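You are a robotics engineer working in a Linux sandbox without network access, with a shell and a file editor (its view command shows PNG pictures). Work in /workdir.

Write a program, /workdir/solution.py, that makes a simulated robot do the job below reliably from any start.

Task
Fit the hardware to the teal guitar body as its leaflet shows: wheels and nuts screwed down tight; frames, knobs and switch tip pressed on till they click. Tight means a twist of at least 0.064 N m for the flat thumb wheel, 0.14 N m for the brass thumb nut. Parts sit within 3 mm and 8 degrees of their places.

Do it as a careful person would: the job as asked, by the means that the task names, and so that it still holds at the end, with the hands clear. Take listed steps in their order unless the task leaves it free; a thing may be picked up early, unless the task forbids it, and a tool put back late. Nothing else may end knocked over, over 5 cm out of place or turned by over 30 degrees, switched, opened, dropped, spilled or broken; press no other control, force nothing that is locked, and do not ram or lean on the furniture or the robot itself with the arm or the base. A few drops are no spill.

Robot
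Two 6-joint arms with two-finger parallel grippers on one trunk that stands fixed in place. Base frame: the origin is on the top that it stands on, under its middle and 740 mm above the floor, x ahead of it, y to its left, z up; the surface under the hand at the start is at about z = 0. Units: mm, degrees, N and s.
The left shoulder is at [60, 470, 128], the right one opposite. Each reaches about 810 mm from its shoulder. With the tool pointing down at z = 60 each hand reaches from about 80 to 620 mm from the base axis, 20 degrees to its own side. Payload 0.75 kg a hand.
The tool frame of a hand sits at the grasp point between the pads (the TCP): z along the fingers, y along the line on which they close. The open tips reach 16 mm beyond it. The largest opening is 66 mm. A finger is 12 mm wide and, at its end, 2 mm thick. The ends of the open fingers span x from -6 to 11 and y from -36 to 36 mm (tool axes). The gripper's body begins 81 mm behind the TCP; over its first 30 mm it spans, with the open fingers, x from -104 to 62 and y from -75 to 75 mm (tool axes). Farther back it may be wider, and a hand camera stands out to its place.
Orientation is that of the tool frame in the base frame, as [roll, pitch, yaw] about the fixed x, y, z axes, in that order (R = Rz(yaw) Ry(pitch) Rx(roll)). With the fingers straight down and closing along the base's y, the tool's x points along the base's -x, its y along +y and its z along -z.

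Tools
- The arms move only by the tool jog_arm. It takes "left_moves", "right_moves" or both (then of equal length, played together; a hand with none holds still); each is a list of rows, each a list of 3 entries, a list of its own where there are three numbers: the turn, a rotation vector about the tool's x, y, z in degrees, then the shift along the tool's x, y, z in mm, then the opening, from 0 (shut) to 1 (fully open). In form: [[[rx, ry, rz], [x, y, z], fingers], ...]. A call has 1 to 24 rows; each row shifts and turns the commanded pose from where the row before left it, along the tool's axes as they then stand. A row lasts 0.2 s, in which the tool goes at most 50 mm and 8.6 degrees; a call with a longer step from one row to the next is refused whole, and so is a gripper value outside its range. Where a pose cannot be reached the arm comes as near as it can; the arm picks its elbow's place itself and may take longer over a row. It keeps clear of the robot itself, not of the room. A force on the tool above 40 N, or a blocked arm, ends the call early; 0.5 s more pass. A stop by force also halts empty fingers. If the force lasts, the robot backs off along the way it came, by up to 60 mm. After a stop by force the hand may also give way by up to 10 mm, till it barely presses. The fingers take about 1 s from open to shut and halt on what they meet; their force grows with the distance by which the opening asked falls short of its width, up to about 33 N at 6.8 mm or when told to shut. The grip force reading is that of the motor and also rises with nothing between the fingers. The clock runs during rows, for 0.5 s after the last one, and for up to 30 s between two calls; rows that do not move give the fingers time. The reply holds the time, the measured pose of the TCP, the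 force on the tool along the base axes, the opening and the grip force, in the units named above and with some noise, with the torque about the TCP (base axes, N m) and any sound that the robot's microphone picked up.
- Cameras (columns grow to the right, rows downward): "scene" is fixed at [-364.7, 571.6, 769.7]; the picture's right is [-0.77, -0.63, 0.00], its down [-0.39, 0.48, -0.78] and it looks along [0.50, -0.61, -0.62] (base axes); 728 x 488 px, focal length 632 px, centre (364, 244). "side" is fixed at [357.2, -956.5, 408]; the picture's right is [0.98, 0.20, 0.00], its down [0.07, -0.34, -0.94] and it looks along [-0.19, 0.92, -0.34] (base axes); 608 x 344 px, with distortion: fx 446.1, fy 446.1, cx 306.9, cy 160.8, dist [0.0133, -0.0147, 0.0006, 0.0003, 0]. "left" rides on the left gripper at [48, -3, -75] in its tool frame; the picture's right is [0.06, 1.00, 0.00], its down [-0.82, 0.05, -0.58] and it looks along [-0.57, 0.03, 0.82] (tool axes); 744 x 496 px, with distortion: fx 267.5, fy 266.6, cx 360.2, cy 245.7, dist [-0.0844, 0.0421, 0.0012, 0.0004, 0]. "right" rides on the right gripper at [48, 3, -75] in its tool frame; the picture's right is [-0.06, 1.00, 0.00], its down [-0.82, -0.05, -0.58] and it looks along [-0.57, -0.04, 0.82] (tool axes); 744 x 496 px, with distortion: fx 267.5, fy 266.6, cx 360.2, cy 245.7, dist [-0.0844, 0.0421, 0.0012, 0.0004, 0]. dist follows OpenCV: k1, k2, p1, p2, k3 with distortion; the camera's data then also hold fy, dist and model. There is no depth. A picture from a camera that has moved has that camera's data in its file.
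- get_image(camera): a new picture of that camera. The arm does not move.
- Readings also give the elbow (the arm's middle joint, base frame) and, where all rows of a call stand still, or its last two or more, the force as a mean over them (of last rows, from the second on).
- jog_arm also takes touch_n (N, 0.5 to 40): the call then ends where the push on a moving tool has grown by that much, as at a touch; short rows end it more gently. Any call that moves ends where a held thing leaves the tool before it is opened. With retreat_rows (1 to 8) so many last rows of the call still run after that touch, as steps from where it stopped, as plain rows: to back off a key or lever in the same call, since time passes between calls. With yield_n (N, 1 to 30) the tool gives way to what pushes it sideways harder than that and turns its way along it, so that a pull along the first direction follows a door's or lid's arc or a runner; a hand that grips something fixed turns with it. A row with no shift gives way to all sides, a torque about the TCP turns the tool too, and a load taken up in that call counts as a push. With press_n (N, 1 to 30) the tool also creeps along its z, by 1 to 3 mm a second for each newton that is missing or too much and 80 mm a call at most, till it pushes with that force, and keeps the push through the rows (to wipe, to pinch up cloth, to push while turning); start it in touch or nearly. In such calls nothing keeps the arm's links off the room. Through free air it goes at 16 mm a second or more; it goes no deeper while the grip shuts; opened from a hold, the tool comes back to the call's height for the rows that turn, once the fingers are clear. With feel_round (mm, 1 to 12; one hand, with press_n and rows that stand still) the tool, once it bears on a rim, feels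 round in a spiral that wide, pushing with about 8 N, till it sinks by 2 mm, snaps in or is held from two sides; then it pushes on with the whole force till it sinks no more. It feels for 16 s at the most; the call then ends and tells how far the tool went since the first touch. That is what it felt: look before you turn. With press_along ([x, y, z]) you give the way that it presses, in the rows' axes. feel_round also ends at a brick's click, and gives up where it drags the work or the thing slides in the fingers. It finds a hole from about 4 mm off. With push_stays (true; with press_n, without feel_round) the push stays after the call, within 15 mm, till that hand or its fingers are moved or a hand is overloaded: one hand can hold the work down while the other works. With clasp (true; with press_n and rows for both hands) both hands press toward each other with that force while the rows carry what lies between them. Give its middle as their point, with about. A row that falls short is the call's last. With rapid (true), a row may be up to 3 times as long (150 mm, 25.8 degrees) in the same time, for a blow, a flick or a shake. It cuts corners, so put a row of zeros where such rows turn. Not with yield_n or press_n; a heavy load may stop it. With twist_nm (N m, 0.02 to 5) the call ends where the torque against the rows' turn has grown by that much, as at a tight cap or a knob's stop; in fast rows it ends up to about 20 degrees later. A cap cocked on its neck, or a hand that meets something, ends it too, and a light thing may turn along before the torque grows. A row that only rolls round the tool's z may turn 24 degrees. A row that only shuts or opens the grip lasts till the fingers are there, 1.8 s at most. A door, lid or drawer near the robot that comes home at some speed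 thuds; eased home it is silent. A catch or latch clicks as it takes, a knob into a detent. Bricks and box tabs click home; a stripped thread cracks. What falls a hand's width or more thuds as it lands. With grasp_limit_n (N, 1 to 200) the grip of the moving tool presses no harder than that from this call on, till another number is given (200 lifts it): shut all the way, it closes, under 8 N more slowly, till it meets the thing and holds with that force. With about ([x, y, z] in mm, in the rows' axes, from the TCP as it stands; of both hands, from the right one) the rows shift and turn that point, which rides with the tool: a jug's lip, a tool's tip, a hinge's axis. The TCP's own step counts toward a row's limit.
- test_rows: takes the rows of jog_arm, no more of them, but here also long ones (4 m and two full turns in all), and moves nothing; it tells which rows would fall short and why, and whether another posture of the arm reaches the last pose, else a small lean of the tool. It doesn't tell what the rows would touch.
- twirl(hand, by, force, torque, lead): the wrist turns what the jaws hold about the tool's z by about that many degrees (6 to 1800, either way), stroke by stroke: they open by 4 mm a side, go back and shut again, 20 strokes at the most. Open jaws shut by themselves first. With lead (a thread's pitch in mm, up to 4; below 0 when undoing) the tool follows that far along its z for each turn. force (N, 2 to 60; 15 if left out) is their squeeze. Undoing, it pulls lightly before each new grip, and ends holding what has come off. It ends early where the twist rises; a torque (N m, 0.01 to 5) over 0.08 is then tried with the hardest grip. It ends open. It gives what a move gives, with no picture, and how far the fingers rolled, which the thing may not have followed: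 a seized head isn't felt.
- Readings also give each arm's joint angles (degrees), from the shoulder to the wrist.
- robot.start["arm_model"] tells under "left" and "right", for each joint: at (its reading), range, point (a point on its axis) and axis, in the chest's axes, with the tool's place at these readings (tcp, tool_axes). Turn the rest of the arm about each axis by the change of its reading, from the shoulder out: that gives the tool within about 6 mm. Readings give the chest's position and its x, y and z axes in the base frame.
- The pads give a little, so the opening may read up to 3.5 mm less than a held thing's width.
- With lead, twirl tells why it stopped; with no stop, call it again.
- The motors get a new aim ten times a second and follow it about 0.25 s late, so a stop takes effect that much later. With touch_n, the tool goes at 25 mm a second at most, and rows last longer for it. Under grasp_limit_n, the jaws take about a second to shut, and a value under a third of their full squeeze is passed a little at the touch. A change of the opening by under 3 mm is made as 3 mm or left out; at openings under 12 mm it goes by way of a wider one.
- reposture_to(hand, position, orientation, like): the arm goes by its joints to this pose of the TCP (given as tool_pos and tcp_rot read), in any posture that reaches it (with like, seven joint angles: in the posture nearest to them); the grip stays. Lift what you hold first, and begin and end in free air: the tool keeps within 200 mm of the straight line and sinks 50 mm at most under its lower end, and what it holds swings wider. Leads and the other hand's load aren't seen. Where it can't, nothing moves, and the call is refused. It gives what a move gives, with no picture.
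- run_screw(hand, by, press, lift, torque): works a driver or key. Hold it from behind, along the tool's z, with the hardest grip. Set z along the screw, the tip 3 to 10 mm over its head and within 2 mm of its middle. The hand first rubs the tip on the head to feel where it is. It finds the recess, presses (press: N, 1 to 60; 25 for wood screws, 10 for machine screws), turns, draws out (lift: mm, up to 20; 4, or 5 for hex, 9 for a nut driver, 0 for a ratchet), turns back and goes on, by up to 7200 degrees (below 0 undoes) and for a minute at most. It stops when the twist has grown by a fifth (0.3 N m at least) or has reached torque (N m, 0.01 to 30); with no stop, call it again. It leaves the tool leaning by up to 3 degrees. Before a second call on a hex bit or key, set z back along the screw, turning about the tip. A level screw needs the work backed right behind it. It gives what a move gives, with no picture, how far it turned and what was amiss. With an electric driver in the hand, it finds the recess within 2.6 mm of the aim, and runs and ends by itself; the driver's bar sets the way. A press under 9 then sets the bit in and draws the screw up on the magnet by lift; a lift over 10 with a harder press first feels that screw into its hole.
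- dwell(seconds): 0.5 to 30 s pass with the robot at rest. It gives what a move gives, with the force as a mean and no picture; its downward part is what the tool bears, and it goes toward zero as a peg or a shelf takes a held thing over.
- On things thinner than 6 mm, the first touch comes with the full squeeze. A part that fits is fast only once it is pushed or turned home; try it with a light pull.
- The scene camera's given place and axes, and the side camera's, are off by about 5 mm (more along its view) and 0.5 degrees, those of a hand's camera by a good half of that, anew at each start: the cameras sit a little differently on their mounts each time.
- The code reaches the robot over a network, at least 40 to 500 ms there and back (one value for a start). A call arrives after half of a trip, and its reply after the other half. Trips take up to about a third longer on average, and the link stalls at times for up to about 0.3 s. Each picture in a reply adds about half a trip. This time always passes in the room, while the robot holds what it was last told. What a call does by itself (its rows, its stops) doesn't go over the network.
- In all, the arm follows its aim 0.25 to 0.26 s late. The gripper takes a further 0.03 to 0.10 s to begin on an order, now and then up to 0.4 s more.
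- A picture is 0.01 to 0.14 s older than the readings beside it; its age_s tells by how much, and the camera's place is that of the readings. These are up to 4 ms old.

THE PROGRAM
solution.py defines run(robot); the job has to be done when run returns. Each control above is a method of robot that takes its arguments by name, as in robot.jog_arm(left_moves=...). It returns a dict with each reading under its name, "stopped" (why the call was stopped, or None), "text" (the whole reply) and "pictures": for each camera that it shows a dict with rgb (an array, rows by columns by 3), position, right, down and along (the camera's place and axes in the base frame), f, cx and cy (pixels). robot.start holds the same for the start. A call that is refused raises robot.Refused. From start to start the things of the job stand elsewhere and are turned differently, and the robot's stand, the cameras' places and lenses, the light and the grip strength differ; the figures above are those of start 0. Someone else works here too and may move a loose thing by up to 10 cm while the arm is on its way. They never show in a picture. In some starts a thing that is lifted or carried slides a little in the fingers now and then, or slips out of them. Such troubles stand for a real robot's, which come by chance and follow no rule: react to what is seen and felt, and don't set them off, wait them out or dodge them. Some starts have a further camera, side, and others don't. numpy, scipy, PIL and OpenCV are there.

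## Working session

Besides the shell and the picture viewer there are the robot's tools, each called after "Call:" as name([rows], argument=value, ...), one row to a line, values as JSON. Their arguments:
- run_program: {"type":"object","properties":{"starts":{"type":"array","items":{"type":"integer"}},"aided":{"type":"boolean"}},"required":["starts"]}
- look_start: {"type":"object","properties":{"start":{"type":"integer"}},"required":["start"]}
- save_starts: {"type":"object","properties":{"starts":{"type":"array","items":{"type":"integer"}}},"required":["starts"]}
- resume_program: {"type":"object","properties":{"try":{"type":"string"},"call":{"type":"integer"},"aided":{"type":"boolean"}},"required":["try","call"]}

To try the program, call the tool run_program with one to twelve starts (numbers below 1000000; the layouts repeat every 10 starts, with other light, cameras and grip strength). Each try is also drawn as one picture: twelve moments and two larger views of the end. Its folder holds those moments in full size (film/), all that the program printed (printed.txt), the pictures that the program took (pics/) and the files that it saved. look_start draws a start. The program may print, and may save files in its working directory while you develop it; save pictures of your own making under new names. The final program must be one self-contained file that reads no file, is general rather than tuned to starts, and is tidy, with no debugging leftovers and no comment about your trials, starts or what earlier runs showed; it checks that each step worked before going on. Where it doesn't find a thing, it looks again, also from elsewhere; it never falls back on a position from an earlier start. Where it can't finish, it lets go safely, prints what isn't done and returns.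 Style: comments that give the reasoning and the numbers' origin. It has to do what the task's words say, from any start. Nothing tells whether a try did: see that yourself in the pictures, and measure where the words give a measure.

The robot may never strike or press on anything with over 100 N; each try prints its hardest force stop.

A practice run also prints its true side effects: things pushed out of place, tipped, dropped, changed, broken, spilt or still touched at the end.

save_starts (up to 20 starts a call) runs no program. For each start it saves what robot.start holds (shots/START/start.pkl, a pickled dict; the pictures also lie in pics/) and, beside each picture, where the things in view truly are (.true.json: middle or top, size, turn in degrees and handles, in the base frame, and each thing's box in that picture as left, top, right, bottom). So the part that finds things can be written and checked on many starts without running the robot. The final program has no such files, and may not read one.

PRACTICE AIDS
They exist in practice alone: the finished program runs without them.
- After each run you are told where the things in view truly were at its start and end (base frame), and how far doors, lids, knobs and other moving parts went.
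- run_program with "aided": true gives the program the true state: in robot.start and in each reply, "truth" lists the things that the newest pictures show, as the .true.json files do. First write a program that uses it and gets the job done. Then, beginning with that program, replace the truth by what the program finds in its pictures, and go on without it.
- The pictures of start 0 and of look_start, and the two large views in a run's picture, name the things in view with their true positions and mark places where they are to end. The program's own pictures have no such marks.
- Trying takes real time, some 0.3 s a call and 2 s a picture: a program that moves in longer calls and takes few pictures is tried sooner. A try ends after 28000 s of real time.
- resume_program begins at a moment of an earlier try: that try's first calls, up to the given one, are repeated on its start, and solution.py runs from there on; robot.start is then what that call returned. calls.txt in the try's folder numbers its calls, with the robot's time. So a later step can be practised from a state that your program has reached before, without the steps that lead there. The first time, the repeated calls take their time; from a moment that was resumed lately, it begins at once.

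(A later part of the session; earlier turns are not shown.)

```bash
cd /workdir && cat src/8_job.py
```

```text
# ---------------------------------------------------------------- the job

# Body points, camera yaws and distances for the survey; each arm looks at its own half.
SURVEY_VIEWS = {
    "right": [((0, -40), 45, 260), ((0, -70), 100, 200), ((-70, -60), 0, 190), ((30, -60), 60, 165),
              ((-80, -90), 130, 165)],
    "left": [((0, 110), -45, 260), ((0, 90), -100, 200), ((-60, 110), 0, 190), ((50, 120), -60, 165),
             ((-60, 100), -130, 165)]}
ASTRAY = 5.0          # a hand that is this far to the side of its aim has slid off the post
STROKE = 160 * DEG    # the last joint turns this far each way, 20 degrees short of its stops
# The twist reading holds 0.09 to 0.14 N m of friction; beyond that, these leave more than is asked.
TIGHT = {THUMB_WHEEL: 0.25, THUMB_NUT: 0.31}

# These look the same upside down.  One that has had a fall and then will not go on is taken to be so.
TWO_FACED = (THUMB_WHEEL, THUMB_NUT, BLACK_KNOB, GOLD_KNOB)


def level(T):
    return standing(*T[:2, 3], BODY_HEIGHT, heading(T))


def over_seat(step, height):
    """The pose, in the body's axes, of a step's part with its underside at this height."""
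    return standing(*step.at, height, step.yaw)


class Job:
    def __init__(self, robot):
        self.robot, self.bench = robot, None
        self.sounds = []
        self.arms = [Arm(robot, side, self.sounds) for side in ("right", "left")]
        self.arm = self.arms[0]   # the one at work
        self.body = None          # the body's pose in its last picture
        # The kind of part that it holds, that part's pose in the tool's axes and its width between the jaws.
        self.held = self.grip = self.span = None
        self.taken_at = None      # where that part was when the jaws shut on it
        self.offers = 0           # how often the part has been brought to its place in this grip
        self.placed = False       # whether the present step's part is on its post or in its cavity
        self.thread = None        # the angle that a part which has caught its thread has yet to turn
        self.lost = None          # the point at which a part went missing, till it is looked for

    # -------- getting about and looking

    def go(self, arm, T):
        """Travel with one arm, after the other has made way."""
        terrain = self.bench.terrain()
        if arm is not self.arm:
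            travel(self.arm, terrain, parking(self.arm))
        self.arm = arm
        load = apply(self.grip, corner_points(self.held.shape)) if self.held else np.zeros((0, 3))
        travel(arm, terrain, T, load)

    def view(self, arm, point, distance, yaw=0.0, pitch=0.0):
        """A list with a picture of the point, which is empty if the arm cannot get to see it."""
        if not self.held:
            arm.opening = FULL_OPENING
        try:
            if arm is not self.arm:
                self.go(self.arm, parking(self.arm))
            self.go(arm, viewpoint(arm, self.bench.terrain(), np.array(point, float), distance, yaw, pitch))
        except NoWay:
            return []
        return [arm.look()]

    def survey(self):
        """Find the cameras' mounts, the body, the joints' offsets and the leaflet."""
        for arm in self.arms:
            self.arm, arm.offsets = arm, np.zeros(6)
            first = find_mount(arm.snap(), arm.told_mount, arm.width)
            arm.follow([parking(arm)])
            second = find_mount(arm.snap(), arm.told_mount, arm.width)
            arm.mount, support = max(first, second, key=lambda found: found[1])
            note(arm.side, 'mount', round(first[1], 2), round(second[1], 2), fv(inv(first[0]) @ second[0]))   #D
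            if support < 0.4:
                raise Trouble(f"the {arm.side} hand's camera does not show its fingers")
        scene = Picture(self.robot.get_image(camera="scene")["pictures"]["scene"])
        survey = Survey(self.arms, search_body(scene))
        self.bench = Bench(self.arms, survey.body)
        card_views = []
        for arm in self.arms:
            sights = 0
            for at, yaw, distance in SURVEY_VIEWS[arm.side] * 2:
                for picture in self.view(arm, apply(survey.body, (*at, 0)), distance, yaw * DEG):
                    found = spot_body_roughly(picture, survey.body if sights else search_body(picture))
                    if found.support > 0.7:
                        survey.add(arm, picture, found)
                        self.bench.body, sights = level(survey.body), sights + 1
                    else: note('survey', arm.side, fv(inv(survey.body) @ found.pose), round(found.support, 2))   #D
                if sights == len(SURVEY_VIEWS[arm.side]):
                    break
            if sights < 2:
                raise Trouble(f"the {arm.side} hand's camera does not find the guitar")
            side, behind = np.sign(arm.shoulder[1]), survey.body[0, 3] + 240
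            card_views += self.view(arm, (behind, 90 * side, 90), 330, -20 * DEG * side, -35 * DEG)
        for picture in card_views:
            picture.arm.locate(picture)
        self.bench.find_card(card_views)
        note('body', fmt(self.bench.body), 'card', fmt(self.bench.card), [arm.offsets / DEG for arm in self.arms])   #D

    def find_body(self):
        """Look for the body anew, from high over where it was."""
        for yaw in np.array([45, 100, 0]) * DEG * -np.sign(self.arm.shoulder[1]):
            for picture in self.view(self.arm, self.bench.body[:3, 3], 280, yaw):
                start = search_body(picture)
                found = spot_body_roughly(picture, start, self.bench.fitted(start))
                note('find body', fmt(found.pose), round(found.support, 2))   #D
                if found.support > 0.6:
                    self.bench.body = level(found.pose)
                    return

    def scan(self, yaw=0.0, distance=240):
        """Pictures of the bench on both sides of the guitar, and between it and the trunk."""
        pictures = []
        for arm in sorted(self.arms, key=lambda arm: arm is not self.arm):
            side = np.sign(arm.shoulder[1])
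            row = [(x, 305 * side - 25) for x in range(610, 0, -65)]
            for at in row + [(70, 170 * side), (140, 130 * side), (110, 50 * side)]:
                pictures += self.view(arm, (*at, 0), distance, -yaw * side, 15 * DEG)
        return pictures

    def look_around(self, point, radius=50):
        """Pictures from all round a point, with the nearer arm."""
        arm = min(self.arms, key=lambda arm: norm(arm.shoulder - point))
        ring = np.array([(1, 0), (0, 1), (-1, 0), (0, -1), (0, 0)]) * radius + point[:2]
        z = BODY_HEIGHT / 2 * self.bench.over_mat(point, 0)
        return [picture for i, at in enumerate(ring)
                for picture in self.view(arm, (*at, z), 215, (i % 3 - 1) * 30 * DEG, 10 * DEG)]

    def seek(self, kind):
        """Find the missing parts of a kind: first where one was lost, then all over."""
        bench, pictures = self.bench, []
        if self.lost is not None:
            bench.fallen.setdefault(kind, []).append(self.lost)
            self.lost = None
        for point, radius in product(bench.fallen.get(kind, [])[-1:], (50, 120)):
            if bench.missing(kind):
                pictures += self.look_around(point, radius)
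                keep_search(bench, kind, pictures, False)   #D
                bench.find_fallen(kind, pictures, point)
                note('seek', kind.name, [fmt(part.pose) for part in bench.spare(kind)], truth_of(kind))   #D
        if bench.missing(kind):
            pictures = self.look_around(bench.body[:3, 3], 90) + self.scan()
            keep_search(bench, kind, pictures, False)   #D
            bench.find_parts(pictures)
            note('seek', kind.name, [fmt(part.pose) for part in bench.spare(kind)], truth_of(kind))   #D
        if bench.missing(kind):
            pictures = self.scan(50 * DEG, 200)
            keep_search(bench, kind, pictures, True)   #D
            bench.find_parts(pictures, last_resort=True)
            note('seek', kind.name, [fmt(part.pose) for part in bench.spare(kind)], truth_of(kind))   #D
        if not bench.spare(kind):
            raise Stuck("it is nowhere to be seen")

    # -------- taking up and putting down

    def forget(self, part):
        """Have a part looked for anew, where it last was."""
        self.bench.loose.remove(part)
        self.lost = middle(part.kind, part.pose)

    def plan(self, step):
        """The spare part that is easiest to bring to a step's place, and its next transfer."""
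        # One that has fallen on the guitar comes first, as it may be in the way of its twin.
        parts = self.bench.spare(step.kind)
        parts = [part for part in parts if on_guitar(part.kind, part.pose)] or parts
        options = [(plan(self.arms, self.bench, part, step), part) for part in parts]
        way, part = min(options, key=lambda option: option[0].cost)
        if not np.isfinite(way.cost):
            way = plan_shove(self.arms, self.bench, part)
        if way is None:
            self.bench.doubted.append(part)
            self.forget(part)
            raise Stuck("it lies where no hand can take it")
        note('plan', part.kind.name, way.arm.side, round(way.cost, 1), fmt(part.pose), 'tool', fmt(way.pick @ DOWN), way.purpose, way.purpose != 'fit' and fmt(way.goal) or '')   #D
        return part, way

    def fetch(self, step):
        """Get a part into a hand that can fit it, with new grips on the way if need be."""
        for _ in range(10):
            if self.lost is not None or not self.bench.spare(step.kind):
                self.seek(step.kind)
            part, way = self.plan(step)
            if not self.grasp(part, way):
                continue
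            if way.purpose == "shove":
                self.shove(way)
                continue
            self.arm.move(shift(z=30) @ self.arm.tool, 8)
            self.check_grip()
            if way.purpose == "fit":
                return
            self.put_down(way.goal)
        raise Trouble("it could not be got into a hand")

    def grasp(self, part, way):
        """Shut the fingers on a part; False if a close look calls for a new plan."""
        arm, kind, bench = way.arm, part.kind, self.bench
        part.pose, hold = way.start, inv(way.start) @ way.pick
        arm.opening = way.opening
        self.go(arm, shift(z=PICK_RISE) @ way.pick)
        floors = bench.floors(part)
        # The scan's pictures place a part to 10 mm, this hand's first one to 1 mm.
        for reach in (14, 3):
            picture = arm.look()
            found = spot(picture, kind, part.pose, reach, floors)
            note('spot', fv(inv(part.pose) @ found.pose), 'z %.1f' % underside(kind, found.pose), round(found.support / kind.clarity, 2), found.count, truth_of(kind, found.pose))   #D
            crop(picture, [(kind.shape, found.pose)], middle(kind, found.pose), 'spot', P=found.pose)   #D
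            # A long part that has been moved lengthwise still half matches, and so does one in deep
            # shadow; the latter is found at the same spot again.  A circle matches a third at most.
            circle = kind.spins == ROUND and flat(found.pose)
            if found.support < (0.52 if circle or bench.doubts(kind, part.pose) else 0.75) * kind.clarity:
                bench.doubted.append(part)
                bench.missed.append(way.pick)
                self.forget(part)
                return False
            turned, part.pose = norm(to_vector(inv(part.pose) @ found.pose)[3:]), found.pose
            tool = part.pose @ hold
            if turned > 12 * DEG or not (self.has_room(arm, tool) and arm.allows(tool)):
                return False
            if reach > 3:
                arm.move(shift(z=22) @ tool)
        # From here on the fingers may move it, so after any trouble it has to be looked for.
        self.forget(part)
        bench.missed.append(tool)
        arm.ease(tool)
        note('at grip', arm.miss(part.pose @ hold))   #D
        self.shut(kind, part.pose, way.span, way.opening if way.purpose == "shove" else way.span + 3)
        note('shut', arm.width, arm.miss(part.pose @ hold))   #D
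        bench.missed.pop()
        self.lost, self.offers = None, 0
        return True

    def shut(self, kind, T, span, widest):
        self.arm.set_fingers(0)
        self.held, self.grip, self.span = kind, squared(kind, inv(self.arm.tool) @ T), span
        self.taken_at = self.arm.tool @ self.grip
        self.check_grip()
        if self.arm.width > widest:
            self.let_go()
            raise Trouble("the fingers have caught something else")

    def holding(self):
        """The pads give by up to 3.5 mm; jaws that are closer than that hold nothing."""
        return self.arm.width > max(self.span - 5, self.span / 2)

    def check_grip(self):
        if not self.holding():
            raise Trouble("it is not between the fingers")

    def shove(self, way):
        """Draw a pinched part across the bench, just clear of it, or lift it off the guitar."""
        arm, start = self.arm, self.arm.tool
        end = way.goal @ inv(way.start) @ start
        up, over = shift(z=4) @ start, shift(z=4) @ end
        try:
            if on_guitar(self.held, way.start):
                arm.move(shift(z=30) @ start, 8)
                self.go(arm, shift(z=25) @ end)
                arm.lower(end, 12)
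            else:
                arm.follow([up] + arm.line(over, 8, up) + [end], touching=True)
            note('shoved', arm.miss(end), arm.force, arm.width)   #D
        finally:   # a pinch is no grip to go on with
            self.lost = apply(arm.tool, PAD)
            self.let_go()

    def see_held(self, pictures):
        """Add a picture to those of the held part, and fit its pose between the fingers in all."""
        self.check_grip()
        pictures.append(self.arm.look())
        found = spot_in_hand(pictures, self.held, self.grip)
        note('in hand', fv(shift(*-PAD) @ found.pose @ inv(self.grip) @ shift(*PAD)), round(found.support, 2), found.count, 'w', self.arm.width)   #D
        if norm(middle(self.held, found.pose) - middle(self.held, self.grip)) > 2:   # it has slid
            self.grip = found.pose
        return found

    def has_room(self, arm, tool):
        """Whether a planned pose still does after a close look has changed it."""
        terrain = self.bench.terrain()
        return arm.reaches(tool) and terrain.room(terrain.wide, tool[None], HAND_POINTS)[0] > 0

    def suiting(self, goals, rise):
        """Of these poses for the held part and all their spins, the one that suits its grip best."""
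        kind, terrain = self.held, self.bench.terrain()
        goals = np.concatenate([spun(kind, goal) for goal in goals])
        cost, _ = effort(self.arm, terrain, kind, goals @ inv(self.grip), kind.width + SHUT_GAP, rise)
        return goals[cost.argmin()] if np.isfinite(cost.min()) else None

< truncated lines 291-333 >
...g, reach)
        note('  body', fv(inv(body @ seat) @ found.pose @ seat), round(found.support, 2), found.count)   #D
        if found.support < 0.5:
            crop(picture, [(BODY, found.pose)], found.pose[:3, 3], 'nobody') if 0 else keep(picture, 'nobody', B=body)   #D
            self.find_body()
            raise Trouble("the guitar is not where it was")
        self.body, self.bench.body = found.pose, level(found.pose)
        if step.kind is not CREAM_FRAME or self.placed:
            return self.body @ seat
        # A frame has to go over its pickup, which has a millimetre of play in its cavity.
        pickup = self.body @ seat @ shift(z=-CAVITY_DEPTH)
        found = fit([picture], PICKUP, pickup, (0.7, 0.7, 0.1, 0.003, 0.003, 0.02), hiding, (3, 2, 1.5))
        note('  pickup', fv(inv(pickup) @ found.pose), round(found.support, 2))   #D
        return found.pose @ shift(z=CAVITY_DEPTH)

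    def align(self, step):
        """Bring the held part over its place; returns its pose when seated.

        Part and place are measured in one picture, so the arm's own errors drop out.
        """
        arm, above = self.arm, step.entry - step.seat
        self.offers += 1
        goal = self.suiting([self.bench.seat(step)], above + HOVERS[0])
        if self.offers > 3 and step.kind in TWO_FACED and step.kind in self.bench.fallen:
            self.grip = self.grip @ shift(z=step.kind.height) @ turn(0, np.pi)
        if goal is None or self.offers > 3:
            self.put_down()
            raise Trouble("the grip does not suit the place")
        self.body, seat = self.bench.body, inv(self.bench.body) @ goal
        self.go(arm, shift(z=above + HOVERS[0]) @ goal @ inv(self.grip))
        pictures = []
        for height in HOVERS:
            found = self.see_held(pictures)
            picture, hiding = pictures[-1], [(step.kind.shape, pictures[-1].tool @ found.pose)]
            goal = self.see_place(picture, step, seat, hiding, 12 if height == HOVERS[0] else 0)
            if height in (HOVERS[0], HOVERS[-1]): crop(picture, hiding + [(BODY, self.body)] + self.bench.fitted(self.body), middle(step.kind, hiding[0][1]), 'align', P=hiding[0][1], B=self.body, G=self.grip)   #D
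            # A part on a thread has to turn about the hand's own axis.
            askew = step.finish == "screw" and lean(DOWN @ found.pose) > 5 * DEG
            tool = goal @ inv(found.pose)
            if found.support < 0.6 * step.kind.clarity or askew or not self.has_room(arm, tool):
                self.put_down()
                raise Trouble("it has turned in the fingers")
            if height > HOVERS[-1]:
                arm.move(shift(z=above + HOVERS[len(pictures)]) @ tool)
        self.grip = found.pose
        return goal

    def insert(self, step, goal):
        """Lower the held part onto its post or into its cavity, till it rests."""
        arm, depth = self.arm, step.entry - step.rest
        entry = shift(z=step.entry - step.seat) @ goal @ inv(self.grip)
        deepest = depth + (3 if step.finish == "press" else 5)
        self.sounds.clear()
        arm.ease(shift(z=3) @ entry, heights=(0,), tolerance=(0.9, 0.9, 2.5))
        note('hover', arm.miss(entry))   #D
        sunk = arm.lower(entry, deepest)
        # A part's height between the fingers is known to 3 mm, which is all that a nut sinks.
        needed = depth - 3.5
        if step.kind is PICKGUARD:
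            needed = depth - 2      # on one pin alone it gets half way
        elif step.finish == "press" or step.kind is SWITCH_RING:
            needed = 0.4 * depth    # well on its way; the fingertips may meet the body before the ring does
        if sunk < min(needed, 3.5) or (sunk < 1.5 and self.offers > 1):
            needed += min(sunk, 0)
            arm.feel()
            note('felt', arm.miss(entry), arm.force)   #D
            if norm(arm.miss(entry)[:2]) < ASTRAY:
                sunk = arm.lower(shift(*arm.miss(entry)[:2]) @ entry, deepest)
        note('lowered', arm.miss(entry), 'of %.1f' % depth, truth_of(step.kind, goal))   #D
        self.check_grip()
        beside = norm(arm.miss(entry)[:2]) > ASTRAY or (sunk > deepest and step.finish != "press")
        if sunk < needed or beside:
            raise Trouble("it did not go onto its place")
        self.placed = True

    def regrip(self, step):
        """Take hold of a part on its post from straight above; on a thread, turned back for a stroke."""
        arm, kind = self.arm, step.kind
        height = step.rest if self.thread is None else step.seat + max(self.thread, 0) / (2 * np.pi)
        seat = over_seat(step, height)
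        hold = shift(z=kind.grip) @ DOWN @ shift(*-PAD)
        # Any wider, the fingers would sweep the frame beside a wheel.
        opening = kind.width + (8 if kind is THUMB_WHEEL else 13)
        if self.held:
            arm.relax()
            arm.set_fingers(opening)
            self.held = None
            arm.roll(-STROKE - arm.q[5], self.grip[0, 3])
        else:
            self.body, hold = self.bench.body, turn(2, ACROSS) @ hold
            tools, roll = spun(kind, self.body @ seat) @ hold, -STROKE * (step.finish == "screw")
            costs = {arm: strain(arm, tools, 25) + np.abs(arm.angles(tools)[:, 5] - roll)
                     for arm in self.arms}
            arm = min(costs, key=lambda arm: costs[arm].min())
            arm.opening = opening
            self.go(arm, shift(z=25) @ tools[costs[arm].argmin()])
        place = self.see_place(arm.look(), step, seat, [(kind.shape, self.body @ seat)], 6)
        spin = heading(inv(place) @ arm.tool @ inv(hold))
        place = place @ turn(2, spin if kind.spins == ROUND else spin - wrap(spin, np.pi))
        # From the pads' edge, 3 mm off their middle, the fingers walk off the part under load.
        off = apply(inv(place @ hold) @ arm.tool, PAD) - PAD
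        note('regrip', off, truth_of(kind, place))   #D
        if np.any(np.abs(off) > (2, 2.5, 2)):
            arm.follow([shift(z=z) @ place @ hold for z in (12, 24, 24, 20) if z > -off[2] - 5])
            arm.ease(place @ hold)
            note('  again', apply(inv(place @ hold) @ arm.tool, PAD) - PAD)   #D
        self.shut(kind, place, kind.width, kind.width + 3)

    def clicked(self):
        """A catch snaps as it takes and pops as it lets go."""
        sounds = re.findall("snap|click|pop", " ".join(self.sounds))
        return bool(sounds) and sounds[-1] != "pop"

    def press(self, step):
        """Push harder and harder till the part clicks; if it does not, once more in a new grip."""
        for last_try in (False, True):
            if not self.held:
                self.regrip(step)
            arm, start = self.arm, self.arm.tool
            # From about 28 N on, a part only slides in the fingers.
            for force in range(12, 29, 4):
                if self.clicked() or arm.force[2] > 28:
                    break
                arm.push(shift(z=arm.miss(start)[2]) @ start, force)
                note('push', force, arm.miss(start), arm.force, arm.width, self.sounds)   #D
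                if not self.clicked() and norm(arm.miss(start)[:2]) > ASTRAY:
                    self.placed = False
                    raise Trouble("it has slid off its place")
            if last_try and not self.clicked():
                self.placed = False
                break
            self.let_go()
            if self.clicked():
                return
        raise Trouble("it did not click")

    def stroke(self, step, angle, **options):
        """Turn the part by up to this angle, with a new grip if need be; False if the twist stops it."""
        # Fingers that slip walk off the part; those that hold stay within 4 mm.
        if (not self.held or STROKE - self.arm.q[5] < min(angle, 70 * DEG)
                or norm((self.arm.tool @ self.grip - self.taken_at)[:2, 3]) > 4.5):
            self.regrip(step)
        arm, before = self.arm, self.arm.q[5]
        free = arm.roll(min(angle, STROKE - before), self.grip[0, 3], **options)
        self.thread -= arm.q[5] - before
        self.check_grip()
        return free

    def catch_thread(self, step):
        """Give the part its first turn before letting go of it, and try it with a light pull."""
        if not self.held:
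            self.regrip(step)
        arm, before = self.arm, self.arm.q[5]
        arm.roll(STROKE - before, self.grip[0, 3], twist_nm=0.1)
        if arm.tug():
            self.placed = False
            raise Trouble("it has not caught its thread")
        self.thread = (step.rest - step.seat) * 2 * np.pi - (arm.q[5] - before)

    def screw(self, step):
        """Turn a part down its thread, which has a pitch of 1 mm, and tighten it."""
        if self.thread is None:
            self.catch_thread(step)
        # Fast strokes overshoot, so they end 30 degrees before the seat; the twist stop is a guard.
        for _ in range(12):
            if self.thread < 35 * DEG:
                break
            free = self.stroke(step, self.thread - 30 * DEG, twist_nm=0.1)
            note('stroke left %.0f tw %.2f w %.1f' % (self.thread / DEG, self.arm.twist, self.arm.width), self.arm.force, truth_of(step.kind, self.arm.tool))   #D
            if not free and self.thread < np.pi:
                break
        twists, doubted = [0, 0], False
        for _ in range(150):
            self.stroke(step, 3 * DEG)
            twists.append(self.arm.twist)
            # A single reading is noisy by 0.05 N m.
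            if max(twists[-1] - 0.05, np.mean(twists[-3:])) > TIGHT[step.kind]:
                note('tight %.0f' % (self.thread / DEG), np.array(twists[-12:]), self.arm.width, 'x %.1f' % self.grip[0, 3], truth_of(step.kind, self.arm.tool))   #D
                self.let_go()
                # Long before the seat, the twist may come from a finger that has caught on something.
                if self.thread < 200 * DEG or doubted:
                    return
                twists, doubted = [0, 0], True
        note('not tight', np.array(twists))   #D
        self.placed = not self.arm.tug()
        raise Trouble("it does not get tight")

    def examine(self, step):
        """Whether a step's part lies at its place, as seen from up to four sides.

        If not, it is put among the loose parts where it is seen, or else counted as lost.
        """
        kind, seat, seen = step.kind, over_seat(step, step.seat), []
        for yaw in (None, 70, -70, 0):
            self.body = self.bench.body
            point = middle(kind, self.body @ seat)
            for picture in [self.arm.look()] if yaw is None else self.view(self.arm, point, 150, yaw * DEG):
                place = self.see_place(picture, step, seat, [(kind.shape, self.body @ seat)], 6)
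                found = spot_seated(picture, step, place, self.bench.fitted(self.body))
                off = inv(place) @ found.pose
                note('inspect', fv(off), round(found.support / kind.clarity, 2), found.count, truth_of(kind, place))   #D
                crop(picture, [(kind.shape, found.pose)], middle(kind, found.pose), 'done', P=found.pose, B=self.body)   #D
                if found.support > 0.7 * kind.clarity:
                    # A single picture gives the height to 2.5 mm and the tilt to 3 degrees.
                    rims = corner_points(kind.shape)
                    rises = apply(off, rims)[:, 2] - rims[:, 2] - (step.rest - step.seat)
                    if (norm(off[:2, 3]) < 3 and off[2, 3] > -4 and rises.mean() < 2.5 and rises.max() < 5
                            and lean(off) < 6 * DEG):
                        self.lost = None
                        return True
                    seen.append(found)
        if seen:
            self.bench.loose.append(Part(kind, max(seen, key=lambda found: found.support).pose))
        self.lost = None if seen else point + (0, 0, kind.height)
        return False

    def mount(self, step):
        """Carry out a step, or go on with it from where trouble cut it short."""
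        note('=====', STEPS.index(step), step.kind.name, self.held and 'held' or '', self.placed and 'placed' or '')   #D
        if not self.placed and self.lost is not None:
            # A part that left the hand right over its place may have fallen into it.
            self.placed = norm(self.lost[:2] - self.bench.seat(step)[:2, 3]) < 25 and self.examine(step)
        if not self.placed:
            self.thread = None
            if not self.held:
                self.fetch(step)
            self.insert(step, self.align(step))
        if step.finish == "press":
            self.press(step)
        elif step.finish == "screw":
            self.screw(step)
        else:
            if self.held:
                self.let_go()
            self.placed = self.examine(step)
            if not self.placed:
                raise Trouble("it does not sit in its place")
        self.bench.done.append(step)
        self.placed, self.thread, self.lost = False, None, None

    def back_off(self):
        """After trouble, get the hand clear: with its part, if it has one that is not yet in place."""
        arm = self.arm
        arm.relax()
        if self.held and not self.holding():
            self.placed, self.lost = False, apply(arm.tool, PAD)
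        if self.held and (self.placed or not self.holding()):
            self.let_go()
        elif arm.reaches(shift(z=30) @ arm.tool):
            arm.move(shift(z=30) @ arm.tool, 8)

    def persist(self, action, attempts):
        """Do something, again and again if it meets with trouble."""
        used = 0
        while True:
            try:
                if used:
                    self.back_off()
                return action()
            except Trouble as trouble:
                note('TROUBLE', trouble)   #D
                used += trouble.weight
                if used >= attempts:
                    raise

    def withdraw(self):
        """End with empty hands, clear of the work."""
        if self.held:
            self.back_off()
        if self.held:
            self.put_down()
        if self.bench:
            self.go(self.arm, parking(self.arm))

    def run(self):
        steps = list(STEPS)
        try:
            self.persist(self.survey, 3)
            self.persist(lambda: self.bench.find_parts(self.scan()), 3)
            note('missing', [kind.name for kind in KINDS if self.bench.missing(kind)])   #D
            while steps:
                self.persist(lambda: self.mount(steps[0]), 18)
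                steps.pop(0)
        except Exception as trouble:   # whatever it is, the hand has to let go and get clear
            print(f"Stopped at the {steps[0].kind.name}: {trouble}.")
            print("Not fitted:", ", ".join(step.kind.name for step in steps))
        try:
            self.persist(self.withdraw, 3)
        except Exception as trouble:
            print(f"The hand is not clear: {trouble}.")


def run(robot):
    Job(robot).run()
```

```bash
cd /workdir && sed -n 288,336p src/8_job.py; cp -r src old/src_ctx17
```

```text
        cost, _ = effort(self.arm, terrain, kind, goals @ inv(self.grip), kind.width + SHUT_GAP, rise)
        return goals[cost.argmin()] if np.isfinite(cost.min()) else None

    def spot_for_held(self, wanted):
        """Where to put the held part down: at the wanted pose, if there is one and the grip allows."""
        kind, taken, seen = self.held, self.grip, self.see_held([]).pose
        options = [] if wanted is None else [(seen, [wanted])]
        if options and norm(to_vector(inv(taken) @ seen)[3:]) < 12 * DEG:
            options.append((taken, [wanted]))   # set down so little askew, it falls flat by itself
        # One that has turned too far in the fingers to be laid flat is set on its lowest corner.
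        free = free_spots(self.bench, self.bench.terrain(), kind)
        hanging = resting(kind, pose((DOWN @ seen)[:3, :3]))
        for grip, goals in options + [(seen, free), (seen, [shift(*T[:2, 3]) @ hanging for T in free])]:
            self.grip = grip
            goal = self.suiting(goals, PICK_RISE)
            if goal is not None:
                return goal
        raise Trouble("there is no place to put it down")

    def put_down(self, wanted=None):
        arm, kind, goal = self.arm, self.held, self.spot_for_held(wanted)
        tool = goal @ inv(self.grip)
        self.go(arm, shift(z=30) @ tool)
        corrected = goal @ inv(self.see_held([]).pose)
        if self.has_room(arm, corrected):
            tool = corrected
        for height in (20, 13, 6):
            arm.move(shift(z=height) @ tool)
        arm.lower(tool, 12)
        note('put down', fmt(goal), 'sunk %.1f' % -arm.miss(tool)[2], tool is corrected)   #D
        self.bench.loose.append(Part(kind, shift(*arm.miss(tool)[:2]) @ goal))
        self.let_go()

    def let_go(self):
        arm = self.arm
        arm.relax()
        arm.set_fingers(max(arm.width + 1.5, self.span) + RELEASE_GAP)
        self.held = None
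        arm.move(shift(z=35) @ arm.tool, 8)

    # -------- fitting

    def see_place(self, picture, step, seat, hiding, reach=0):
        """Where a picture shows the pose seat, which is in the body's axes."""
        body = self.body
        found = spot_body(picture, body, self.bench.fitted(np.eye(4)), hiding, reach)
        note('  body', fv(inv(body @ seat) @ found.pose @ seat), round(found.support, 2), found.count)   #D
        if found.support < 0.5:
            crop(picture, [(BODY, found.pose)], found.pose[:3, 3], 'nobody') if 0 else keep(picture, 'nobody', B=body)   #D
```

```bash
cd /workdir && sed -n 1,300p src/7_find.py
```

```text
# ---------------------------------------------------------------- finding the parts

class Mosaic:
    """The edges of many pictures, laid into a plan of the bench at any height.

    Only edges that truly lie at that height fall on the same spot in all the pictures.
    """

    CELL, BLUR = 1.5, 1.6
    SLANT = 1.2   # tangent of the steepest slant at which a picture is still used

    def __init__(self, pictures):
        self.pictures = pictures
        eyes = np.array([picture.camera[:3, 3] for picture in pictures])
        self.corner = (eyes[:, :2] - eyes[:, 2:]).min(0).clip((-100, -560), None)
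        far = (eyes[:, :2] + eyes[:, 2:]).max(0).clip(None, (720, 560))
        self.size = tuple(((far - self.corner) / self.CELL).astype(int))
        cells = np.stack(np.meshgrid(*[np.arange(2, n, 4) for n in self.size], indexing="ij"), -1)
        points = np.dstack([self.corner + cells * self.CELL, np.full(cells.shape[:2], 15)])
        views = sum(picture.shows(picture.pixels(points)) & self.steep(points - picture.camera[:3, 3])
                    for picture in pictures)
        self.views = cv2.resize(views.astype(np.float32), self.size[::-1]).clip(1, None)
        edges = []
        for picture, eye in zip(pictures, eyes):
            rays, strength = copy(picture).edge_rays()   # the copy takes its blurred images with it
            steep = self.steep(rays[:, 0])
            edges.append((np.tile(eye, (steep.sum(), 1, 1)), rays[steep, :, :2] / rays[steep, :, 2:],
                          strength[steep]))
        self.eyes, self.slants, self.strengths = map(np.concatenate, zip(*edges))

    def steep(self, rays):
        return norm(rays[..., :2], axis=-1) < -self.SLANT * rays[..., 2]

    def draw(self, points, steps, weights, size):
        """Two planes with the length of the edges in each cell, by their doubled direction angle."""
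        cells = np.round(points / self.CELL).astype(int)
        inside = np.all((cells >= 0) & (cells < size), axis=1)
        values = (weights * (steps @ (1, 1j)) ** 2 / (norm(steps, axis=1) + 1e-9))[inside]
        index = np.ravel_multi_index(cells[inside].T, size)
        return [np.bincount(index, part, np.prod(size)).reshape(size).astype(np.float32)
                for part in (values.real, values.imag)]

    def plan(self, height):
        ends = self.eyes[..., :2] + self.slants * (height - self.eyes[..., 2:]) - self.corner
        planes = self.draw(ends.mean(1), ends[:, 1] - ends[:, 0], self.strengths, self.size)
        planes = [cv2.GaussianBlur(plane / self.views, (0, 0), self.BLUR / self.CELL) for plane in planes]
        return [plane / (np.hypot(*planes) / 0.4).clip(1) for plane in planes]

    def matches(self, shape, rest, period, allowed, count):
        """The poses at which a shape, lying as in rest but shifted and turned, fits the edges best."""
        points, directions = shape.contour(apply(inv(rest), (0, 0, 1e4)), smallest=8)
        points, directions = apply(rest, points), directions @ rest[:3, :3].T
        height, depth = np.percentile(points[:, 2], 60), 3.5
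        if lean(rest) > 0.1:   # on its side it has edges at all heights
            height, depth = min(height, points[:, 2].mean()), 9
        top = np.abs(points[:, 2] - height) < depth
        points, directions = points[top], directions[top]
        sides, radius = np.eye(4)[side_of(points)], norm(points[:, :2], axis=1).max()
        half, planes, found = int(radius / self.CELL) + 2, self.plan(height), []
        for yaw in np.arange(0, max(period, 1e-3), min(3.5 / radius, 0.26)):
            at, along = (apply(turn(2, yaw), a)[:, :2] for a in (points, directions))
            pattern = self.draw(at + half * self.CELL, along, 1 / len(at), (2 * half + 1,) * 2)
            score = sum(cv2.filter2D(plane, -1, kernel, borderType=cv2.BORDER_CONSTANT)
                        for plane, kernel in zip(planes, pattern))
            peaks = np.argwhere((score > 0.1) & (score >= 0.9 * cv2.dilate(score, np.ones((5, 5)))))
            peaks = peaks[allowed(self.corner + peaks * self.CELL)]
            # One long edge can outdo a small part, so the two weakest of its four sides count.
            wanted = (along @ (1, 1j)) ** 2
            uv = (peaks[:, None] + at / self.CELL)[..., ::-1]
            each = lookup(planes[0], uv) * wanted.real + lookup(planes[1], uv) * wanted.imag
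            merit = np.sort(each @ sides / sides.sum(0).clip(1), axis=1)[:, :2].mean(1)
            found += [(merit[i], self.corner + peaks[i] * self.CELL, yaw) for i in np.argsort(-merit)[:200]]
        chosen = []
        for merit, at, yaw in sorted(found, key=lambda f: -f[0]):
            # A part on its side looks much the same from either end, so both ends get a chance.
            if all(norm(at - other) > 9 or abs(wrap(yaw - turned)) > 0.45 * period > 1.5
                   for other, turned in chosen):
                chosen.append((at, yaw))
            if len(chosen) == count:
                break
        return [standing(*at, 0, yaw) @ rest for at, yaw in chosen]

    def piles(self, point, margin):
        """A pile of coarse plans round a point for each of 12 directions, its corner and its cell."""
        first = ((point[:2] - 180 - self.corner) / self.CELL).astype(int).clip(0, np.array(self.size) - 1)
        area = np.s_[first[0]:first[0] + 240:2, first[1]:first[1] + 240:2]
        plans = [self.plan(height) for height in range(0, 100, 4)]
        piles = [np.dstack([cv2.dilate(np.cos(angle) * a + np.sin(angle) * b, np.ones((2, 2)))[area]
                            for a, b in plans]) for angle in np.arange(12) * np.pi / 6]
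        piles = [np.pad((1000 * pile.clip(0)).astype(np.int16), np.c_[margin, margin]) for pile in piles]
        return piles, np.r_[self.corner + first * self.CELL, 0], np.array([2 * self.CELL, 2 * self.CELL, 4])

    def leaning_matches(self, kind, point, count):
        """The poses near a point at which a part's top fits the edges best, at any height and slant."""
        margin = np.array([20, 20, 12])   # cells; the longest part reaches this far from its middle
        piles, corner, cell = self.piles(point, margin)
        points, directions = kind.shape.contour(np.array([0, 0, 1e4]), smallest=8)
        height = np.percentile(points[:, 2], 60)
        top = np.nonzero(np.abs(points[:, 2] - height) < 3.5)[0]
        points, directions = (a[top[::len(top) // 48 + 1]] for a in (points - (0, 0, height), directions))
        sides, size = side_of(points), piles[0].shape - 2 * margin
        tilts = [turn(0, a) @ turn(1, b) for a, b in grid((30 * DEG, 10 * DEG), (36 * DEG, 18 * DEG))]
        yaws = np.arange(0, 2 * np.pi / kind.spins, 5 * DEG)
        turns = [turn(2, yaw) @ tilt for yaw in yaws for tilt in tilts]
        merits, best_turn = np.zeros(size, np.int16), np.zeros(size, int)
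        for number, R in enumerate(turns):
            cells = np.round(apply(R, points) / cell).astype(int) + margin
            angles = np.angle((apply(R, directions)[:, :2] @ (1, 1j)) ** 2)
            sums = np.zeros((4, *size), np.int16)
            for side, pile, (i, j, k) in zip(sides, np.round(angles * 6 / np.pi).astype(int), cells):
                sums[side] += piles[pile][i:i + size[0], j:j + size[1], k:k + size[2]]
            sums //= np.bincount(sides).astype(np.int16)[:, None, None, None]
            merit = sums.sum(0, np.int16) + 2 * sums.min(0)
            best_turn[merit > merits] = number
            merits = np.maximum(merits, merit)
        for _ in range(count):
            at = np.unravel_index(merits.argmax(), size)
            yield shift(*corner + cell * at) @ turns[best_turn[at]] @ shift(z=-height)
            merits[tuple(slice(max(i - 2, 0), i + 3) for i in at)] = 0


def side_of(points):
    """On which of its four sides each point of an outline lies."""
    across = points[:, :2] / np.abs(points[:, :2]).max(0)
    return np.c_[across, -across].argmax(1)


def unexplained(picture, things):
    """A picture with the edges of known things masked."""
    masked = Picture(picture.lens, picture.camera)
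    masked.free = picture.free.copy()
    for i, (shape, T) in enumerate(things):
        points, _ = visible_edges(picture, shape, T, things[:i] + things[i + 1:])
        for u, v in picture.pixels(apply(T, points)):
            cv2.circle(masked.free, (round(u), round(v)), 3, 0, -1)
    return masked


def shown(picture, shape, T):
    """The share of a shape's edges that a picture can show."""
    points = shape.contour(apply(inv(T), picture.camera[:3, 3]))[0]
    seen = apply(inv(picture.camera) @ T, points)
    return np.mean((seen[:, 2] > 15) & picture.shows(picture.project(seen)))


def close_ups(pictures, shape, T):
    """A shape's surroundings in the nearest pictures that show it."""
    rims = apply(T, corner_points(shape))
    near = sorted(pictures, key=lambda picture: norm(picture.camera[:3, 3] - rims.mean(0)))[:8]
    return [picture.window(rims) for picture in near if shown(picture, shape, T) > 0.75][:4]


def headings(pictures, kind, T):
    """The likeliest poses of a squat part on its side, of which a mosaic tells only where it lies."""
    centre, pictures = shift(*middle(kind, T)), close_ups(pictures, kind.shape, T)[:1]
    poses = [centre @ turn(2, yaw * DEG) @ inv(centre) @ T for yaw in range(0, 360, 12)]
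    return search(pictures, kind.shape, poses, grid((6, 1), (6, 1), (0, 1)), keep=2) if pictures else []


def appraise(pictures, shape, T):
    """Fit a shape in each of its close-ups: its pose, mean support and the fits."""
    centre, fits = apply(T, corner_points(shape).mean(0)), []
    for picture in close_ups(pictures, shape, T):
        # Away from the guitar, where the arms were surveyed, a picture's pose is some mm off.
        start = search([picture], shape, [T], grid((5, 1), (5, 1), (0, 1)), keep=1)[0]
        fits.append((picture, fit([picture], shape, start, (2, 2, 0.7, 0.01, 0.01, 0.07), (),
                                  (3, 2, 1.5), pivot=shift(*centre))))
    if not fits:
        return T, 0.0, []
    weights = np.array([f.support for _, f in fits]) + 1e-3
    step = np.average([to_vector(inv(T) @ f.pose) for _, f in fits], 0, weights ** 4)
    return T @ from_vector(step), weights.mean(), fits


def settled(pictures, kind, T, others):
    """The pose of a part that may lie at any height and slant, fitted in all its close-ups at once."""
    return fit(close_ups(pictures, kind.shape, T), kind.shape, T, (3, 3, 4, 0.15, 0.15, 0.08), others,
               (5, 4, 3, 2, 1.5), shift(*middle(kind, T))).pose


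def pole_support(fits):
    """How well a fitted pickup's poles show, in the picture that shows them best."""
    poles = [fit([picture], POLES, f.pose, (0.5, 0.5, 0.3, 0.003, 0.003, 0.01), (), (2, 1.5))
             for picture, f in fits]
    return max([found.support for found in poles if found.count > 40], default=0)


def faces(pictures, kind, T):
    """A fallen pickup's pose, rolled about its length to where its sides and its poles fit best."""
    centre = shift(z=kind.height / 2)
    rolled = [T @ centre @ turn(1, angle * DEG) @ inv(centre) for angle in range(0, 360, 90)]
    options = [appraise(pictures, PICKUP, shift(z=underside(kind, T) - underside(kind, P)) @ P)
               for P in rolled]
    return max(options, key=lambda option: option[1] + pole_support(option[2]) / 2)[0]


def tint(picture, shape, T):
    """A shape's colour against the wood round it, as logarithms: brightness, and blue over red."""
    rims = corner_points(shape)
    centre = rims.mean(0)
    inside = picture.pixels(apply(T, centre + 0.75 * (rims - centre)))
    around = picture.pixels(apply(T, centre) + along_circle(norm(rims - centre, axis=1).max() + 12, 0)[0])
    rgb, wood = (lookup(picture.fine, uv[picture.shows(uv) | ~picture.shows(uv).any()]) + 3
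                 for uv in (inside, around))
    rgb = np.log(rgb / np.median(wood, 0))
    return np.percentile(rgb.mean(1), 35), np.median(rgb[:, 2] - rgb[:, 0])


def colour_gap(kind, fits):
    """How unlike the kind a fitted thing looks."""
    if kind.shape is PICKUP:
        if lean(fits[0][1].pose) > 45 * DEG:
            return 0.3
        if pole_support(fits) < 0.55:   # 0.85 or more if it is the right way up
            return 1.0
        # Glare can make a black cover bright, but never over half as bright as its steel poles.
        poles = np.array([points.mean(0) for points, _ in PICKUP.marks])
        cover, steel = ([np.median(lookup(picture.fine, picture.pixels(apply(f.pose, points)))) + 3
                         for picture, f in fits] for points in (poles * (0, 1, 1), poles))
        return float((np.mean(np.divide(cover, steel)) > 0.7) != (kind is SILVER_PICKUP))
    tints = np.array([tint(picture, kind.shape, f.pose) for picture, f in fits])
    if kind is SWITCH_TIP:
        # Cream lies between the wood (0 to 0.06) and steel (over 0.4).  Upright, it shows its shady side.
        bright, blue = kind.colour if lean(fits[0][1].pose) > 45 * DEG else (0.1, 0.18)
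        return 3 * abs(np.median(tints[:, 1]) - blue) + (tints[:, 0].max() < bright - 0.25)
    # Glare bleaches brass, so the yellowest view counts.
    return (0.3 * abs(tints[:, 0].mean().clip(BLACK[0], SILVER[0]) - kind.colour[0])
            + abs(tints[:, 1].min().clip(-0.3, 0.4) - np.clip(kind.colour[1], -0.3, 0.4)))


def teal_share(kind, fits):
    """How much of a fitted thing is the guitar's lacquer, seen between things that stand on it."""
    pieces = [corner_points(Shape([solid])) for solid in kind.shape.solids]
    inner = np.vstack([rims + 0.25 * (rims.mean(0) - rims) for rims in pieces])
    rgb = np.vstack([lookup(picture.fine, picture.pixels(apply(f.pose, inner))) for picture, f in fits])
    return np.mean(tealness(*rgb.T) > 0.8)


def rests(kind, odd, fall):
    """The ways in which a part may lie: its pose, the turn after which it looks the same, its floor.

    The odd ones are turned over, half on a rack's edge and, if it has fallen from that high, on the guitar.
    """
    usual, period = np.eye(4), 0 if kind.spins == ROUND else 2 * np.pi / kind.spins
    if kind is SWITCH_TIP:
        usual, period = lying(kind), 2 * np.pi
    if not odd:
        return [(shift(z=z) @ usual, period, min(z, BOARD)) for z in {0, BOARD, BOARD + kind.perch}]
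    # A small part that does not roll may also come to lie on the frames and the pickguard, or on
    # the pickups and the tailpiece.
    tops = BODY_HEIGHT + np.array((0, 10, 16) if period == 0 else (0,))
    ways = [(shift(z=z) @ usual, period, z) for z in tops]
    others = []
    if kind.shape is PICKUP and fall > 0:
        others = [(resting(kind, turn(1, np.pi)), np.pi), (lying(kind), np.pi)]
    if kind.spins == ROUND and kind.height > 5:
        others = [(np.eye(4), 0) if kind is SWITCH_TIP else (lying(kind), 2 * np.pi)]
        ways += [(resting(kind, turn(0, angle * DEG) @ usual), 2 * np.pi, BOARD)
                 for angle in ((-20, 20) if kind is SWITCH_TIP else (18, 32))]
    ways += [(shift(z=z) @ other, period, z) for other, period in others for z in (0, BOARD, BODY_HEIGHT)]
    return [way for way in ways if fall > BODY_HEIGHT or way[2] < BODY_HEIGHT]


def spot(picture, kind, T, reach, floors):
    """Fit a part that lies within reach of the pose T, in a picture from close by.

    floors are the heights of what it may lie on; with more than one it may also be tilted.
    """
    centre, upright = shift(*middle(kind, T)), flat(T)
    if kind.spins < ROUND:
        fans = [np.arange(-0.6 * reach, 0.6 * reach + 1, 2)]
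    elif upright:
        fans = [[0]]
    else:
        fan = np.arange(-90, 90, 10) if reach > 5 else np.zeros(1)
        fans = [fan, fan + 180]
    lifts = np.subtract(floors, underside(kind, T)) if reach > 5 else [0]
    spin = 1e-4 if kind.spins == ROUND and upright else 0.1

    def refit(P, tilt):
        for _ in range(2):
            found = fit([picture], kind.shape, P, (4, 4, 1.2, tilt, tilt, spin),
                        pivot=shift(*middle(kind, P)))
            if upright and tilt < 0.1:
                break
            P = found.pose
        return found

    def merit(found):
        # A part on its side looks much the same from either end, and one picture hardly tells how
        # high it lies.  So it takes clear proof to turn it round, or to put it on another floor.
        turned = found.pose[:3, 2] @ T[:3, 2] < np.cos(35 * DEG)
        moved = len(floors) > 1 and abs(middle(kind, found.pose)[2] - centre[2, 3]) > 4.5
        return found.support - 0.1 * turned - 0.2 * moved

    starts = []
    for fan, z in product(fans, lifts):
        poses = [shift(z=z) @ centre @ turn(2, yaw * DEG) @ inv(centre) @ T for yaw in fan]
```

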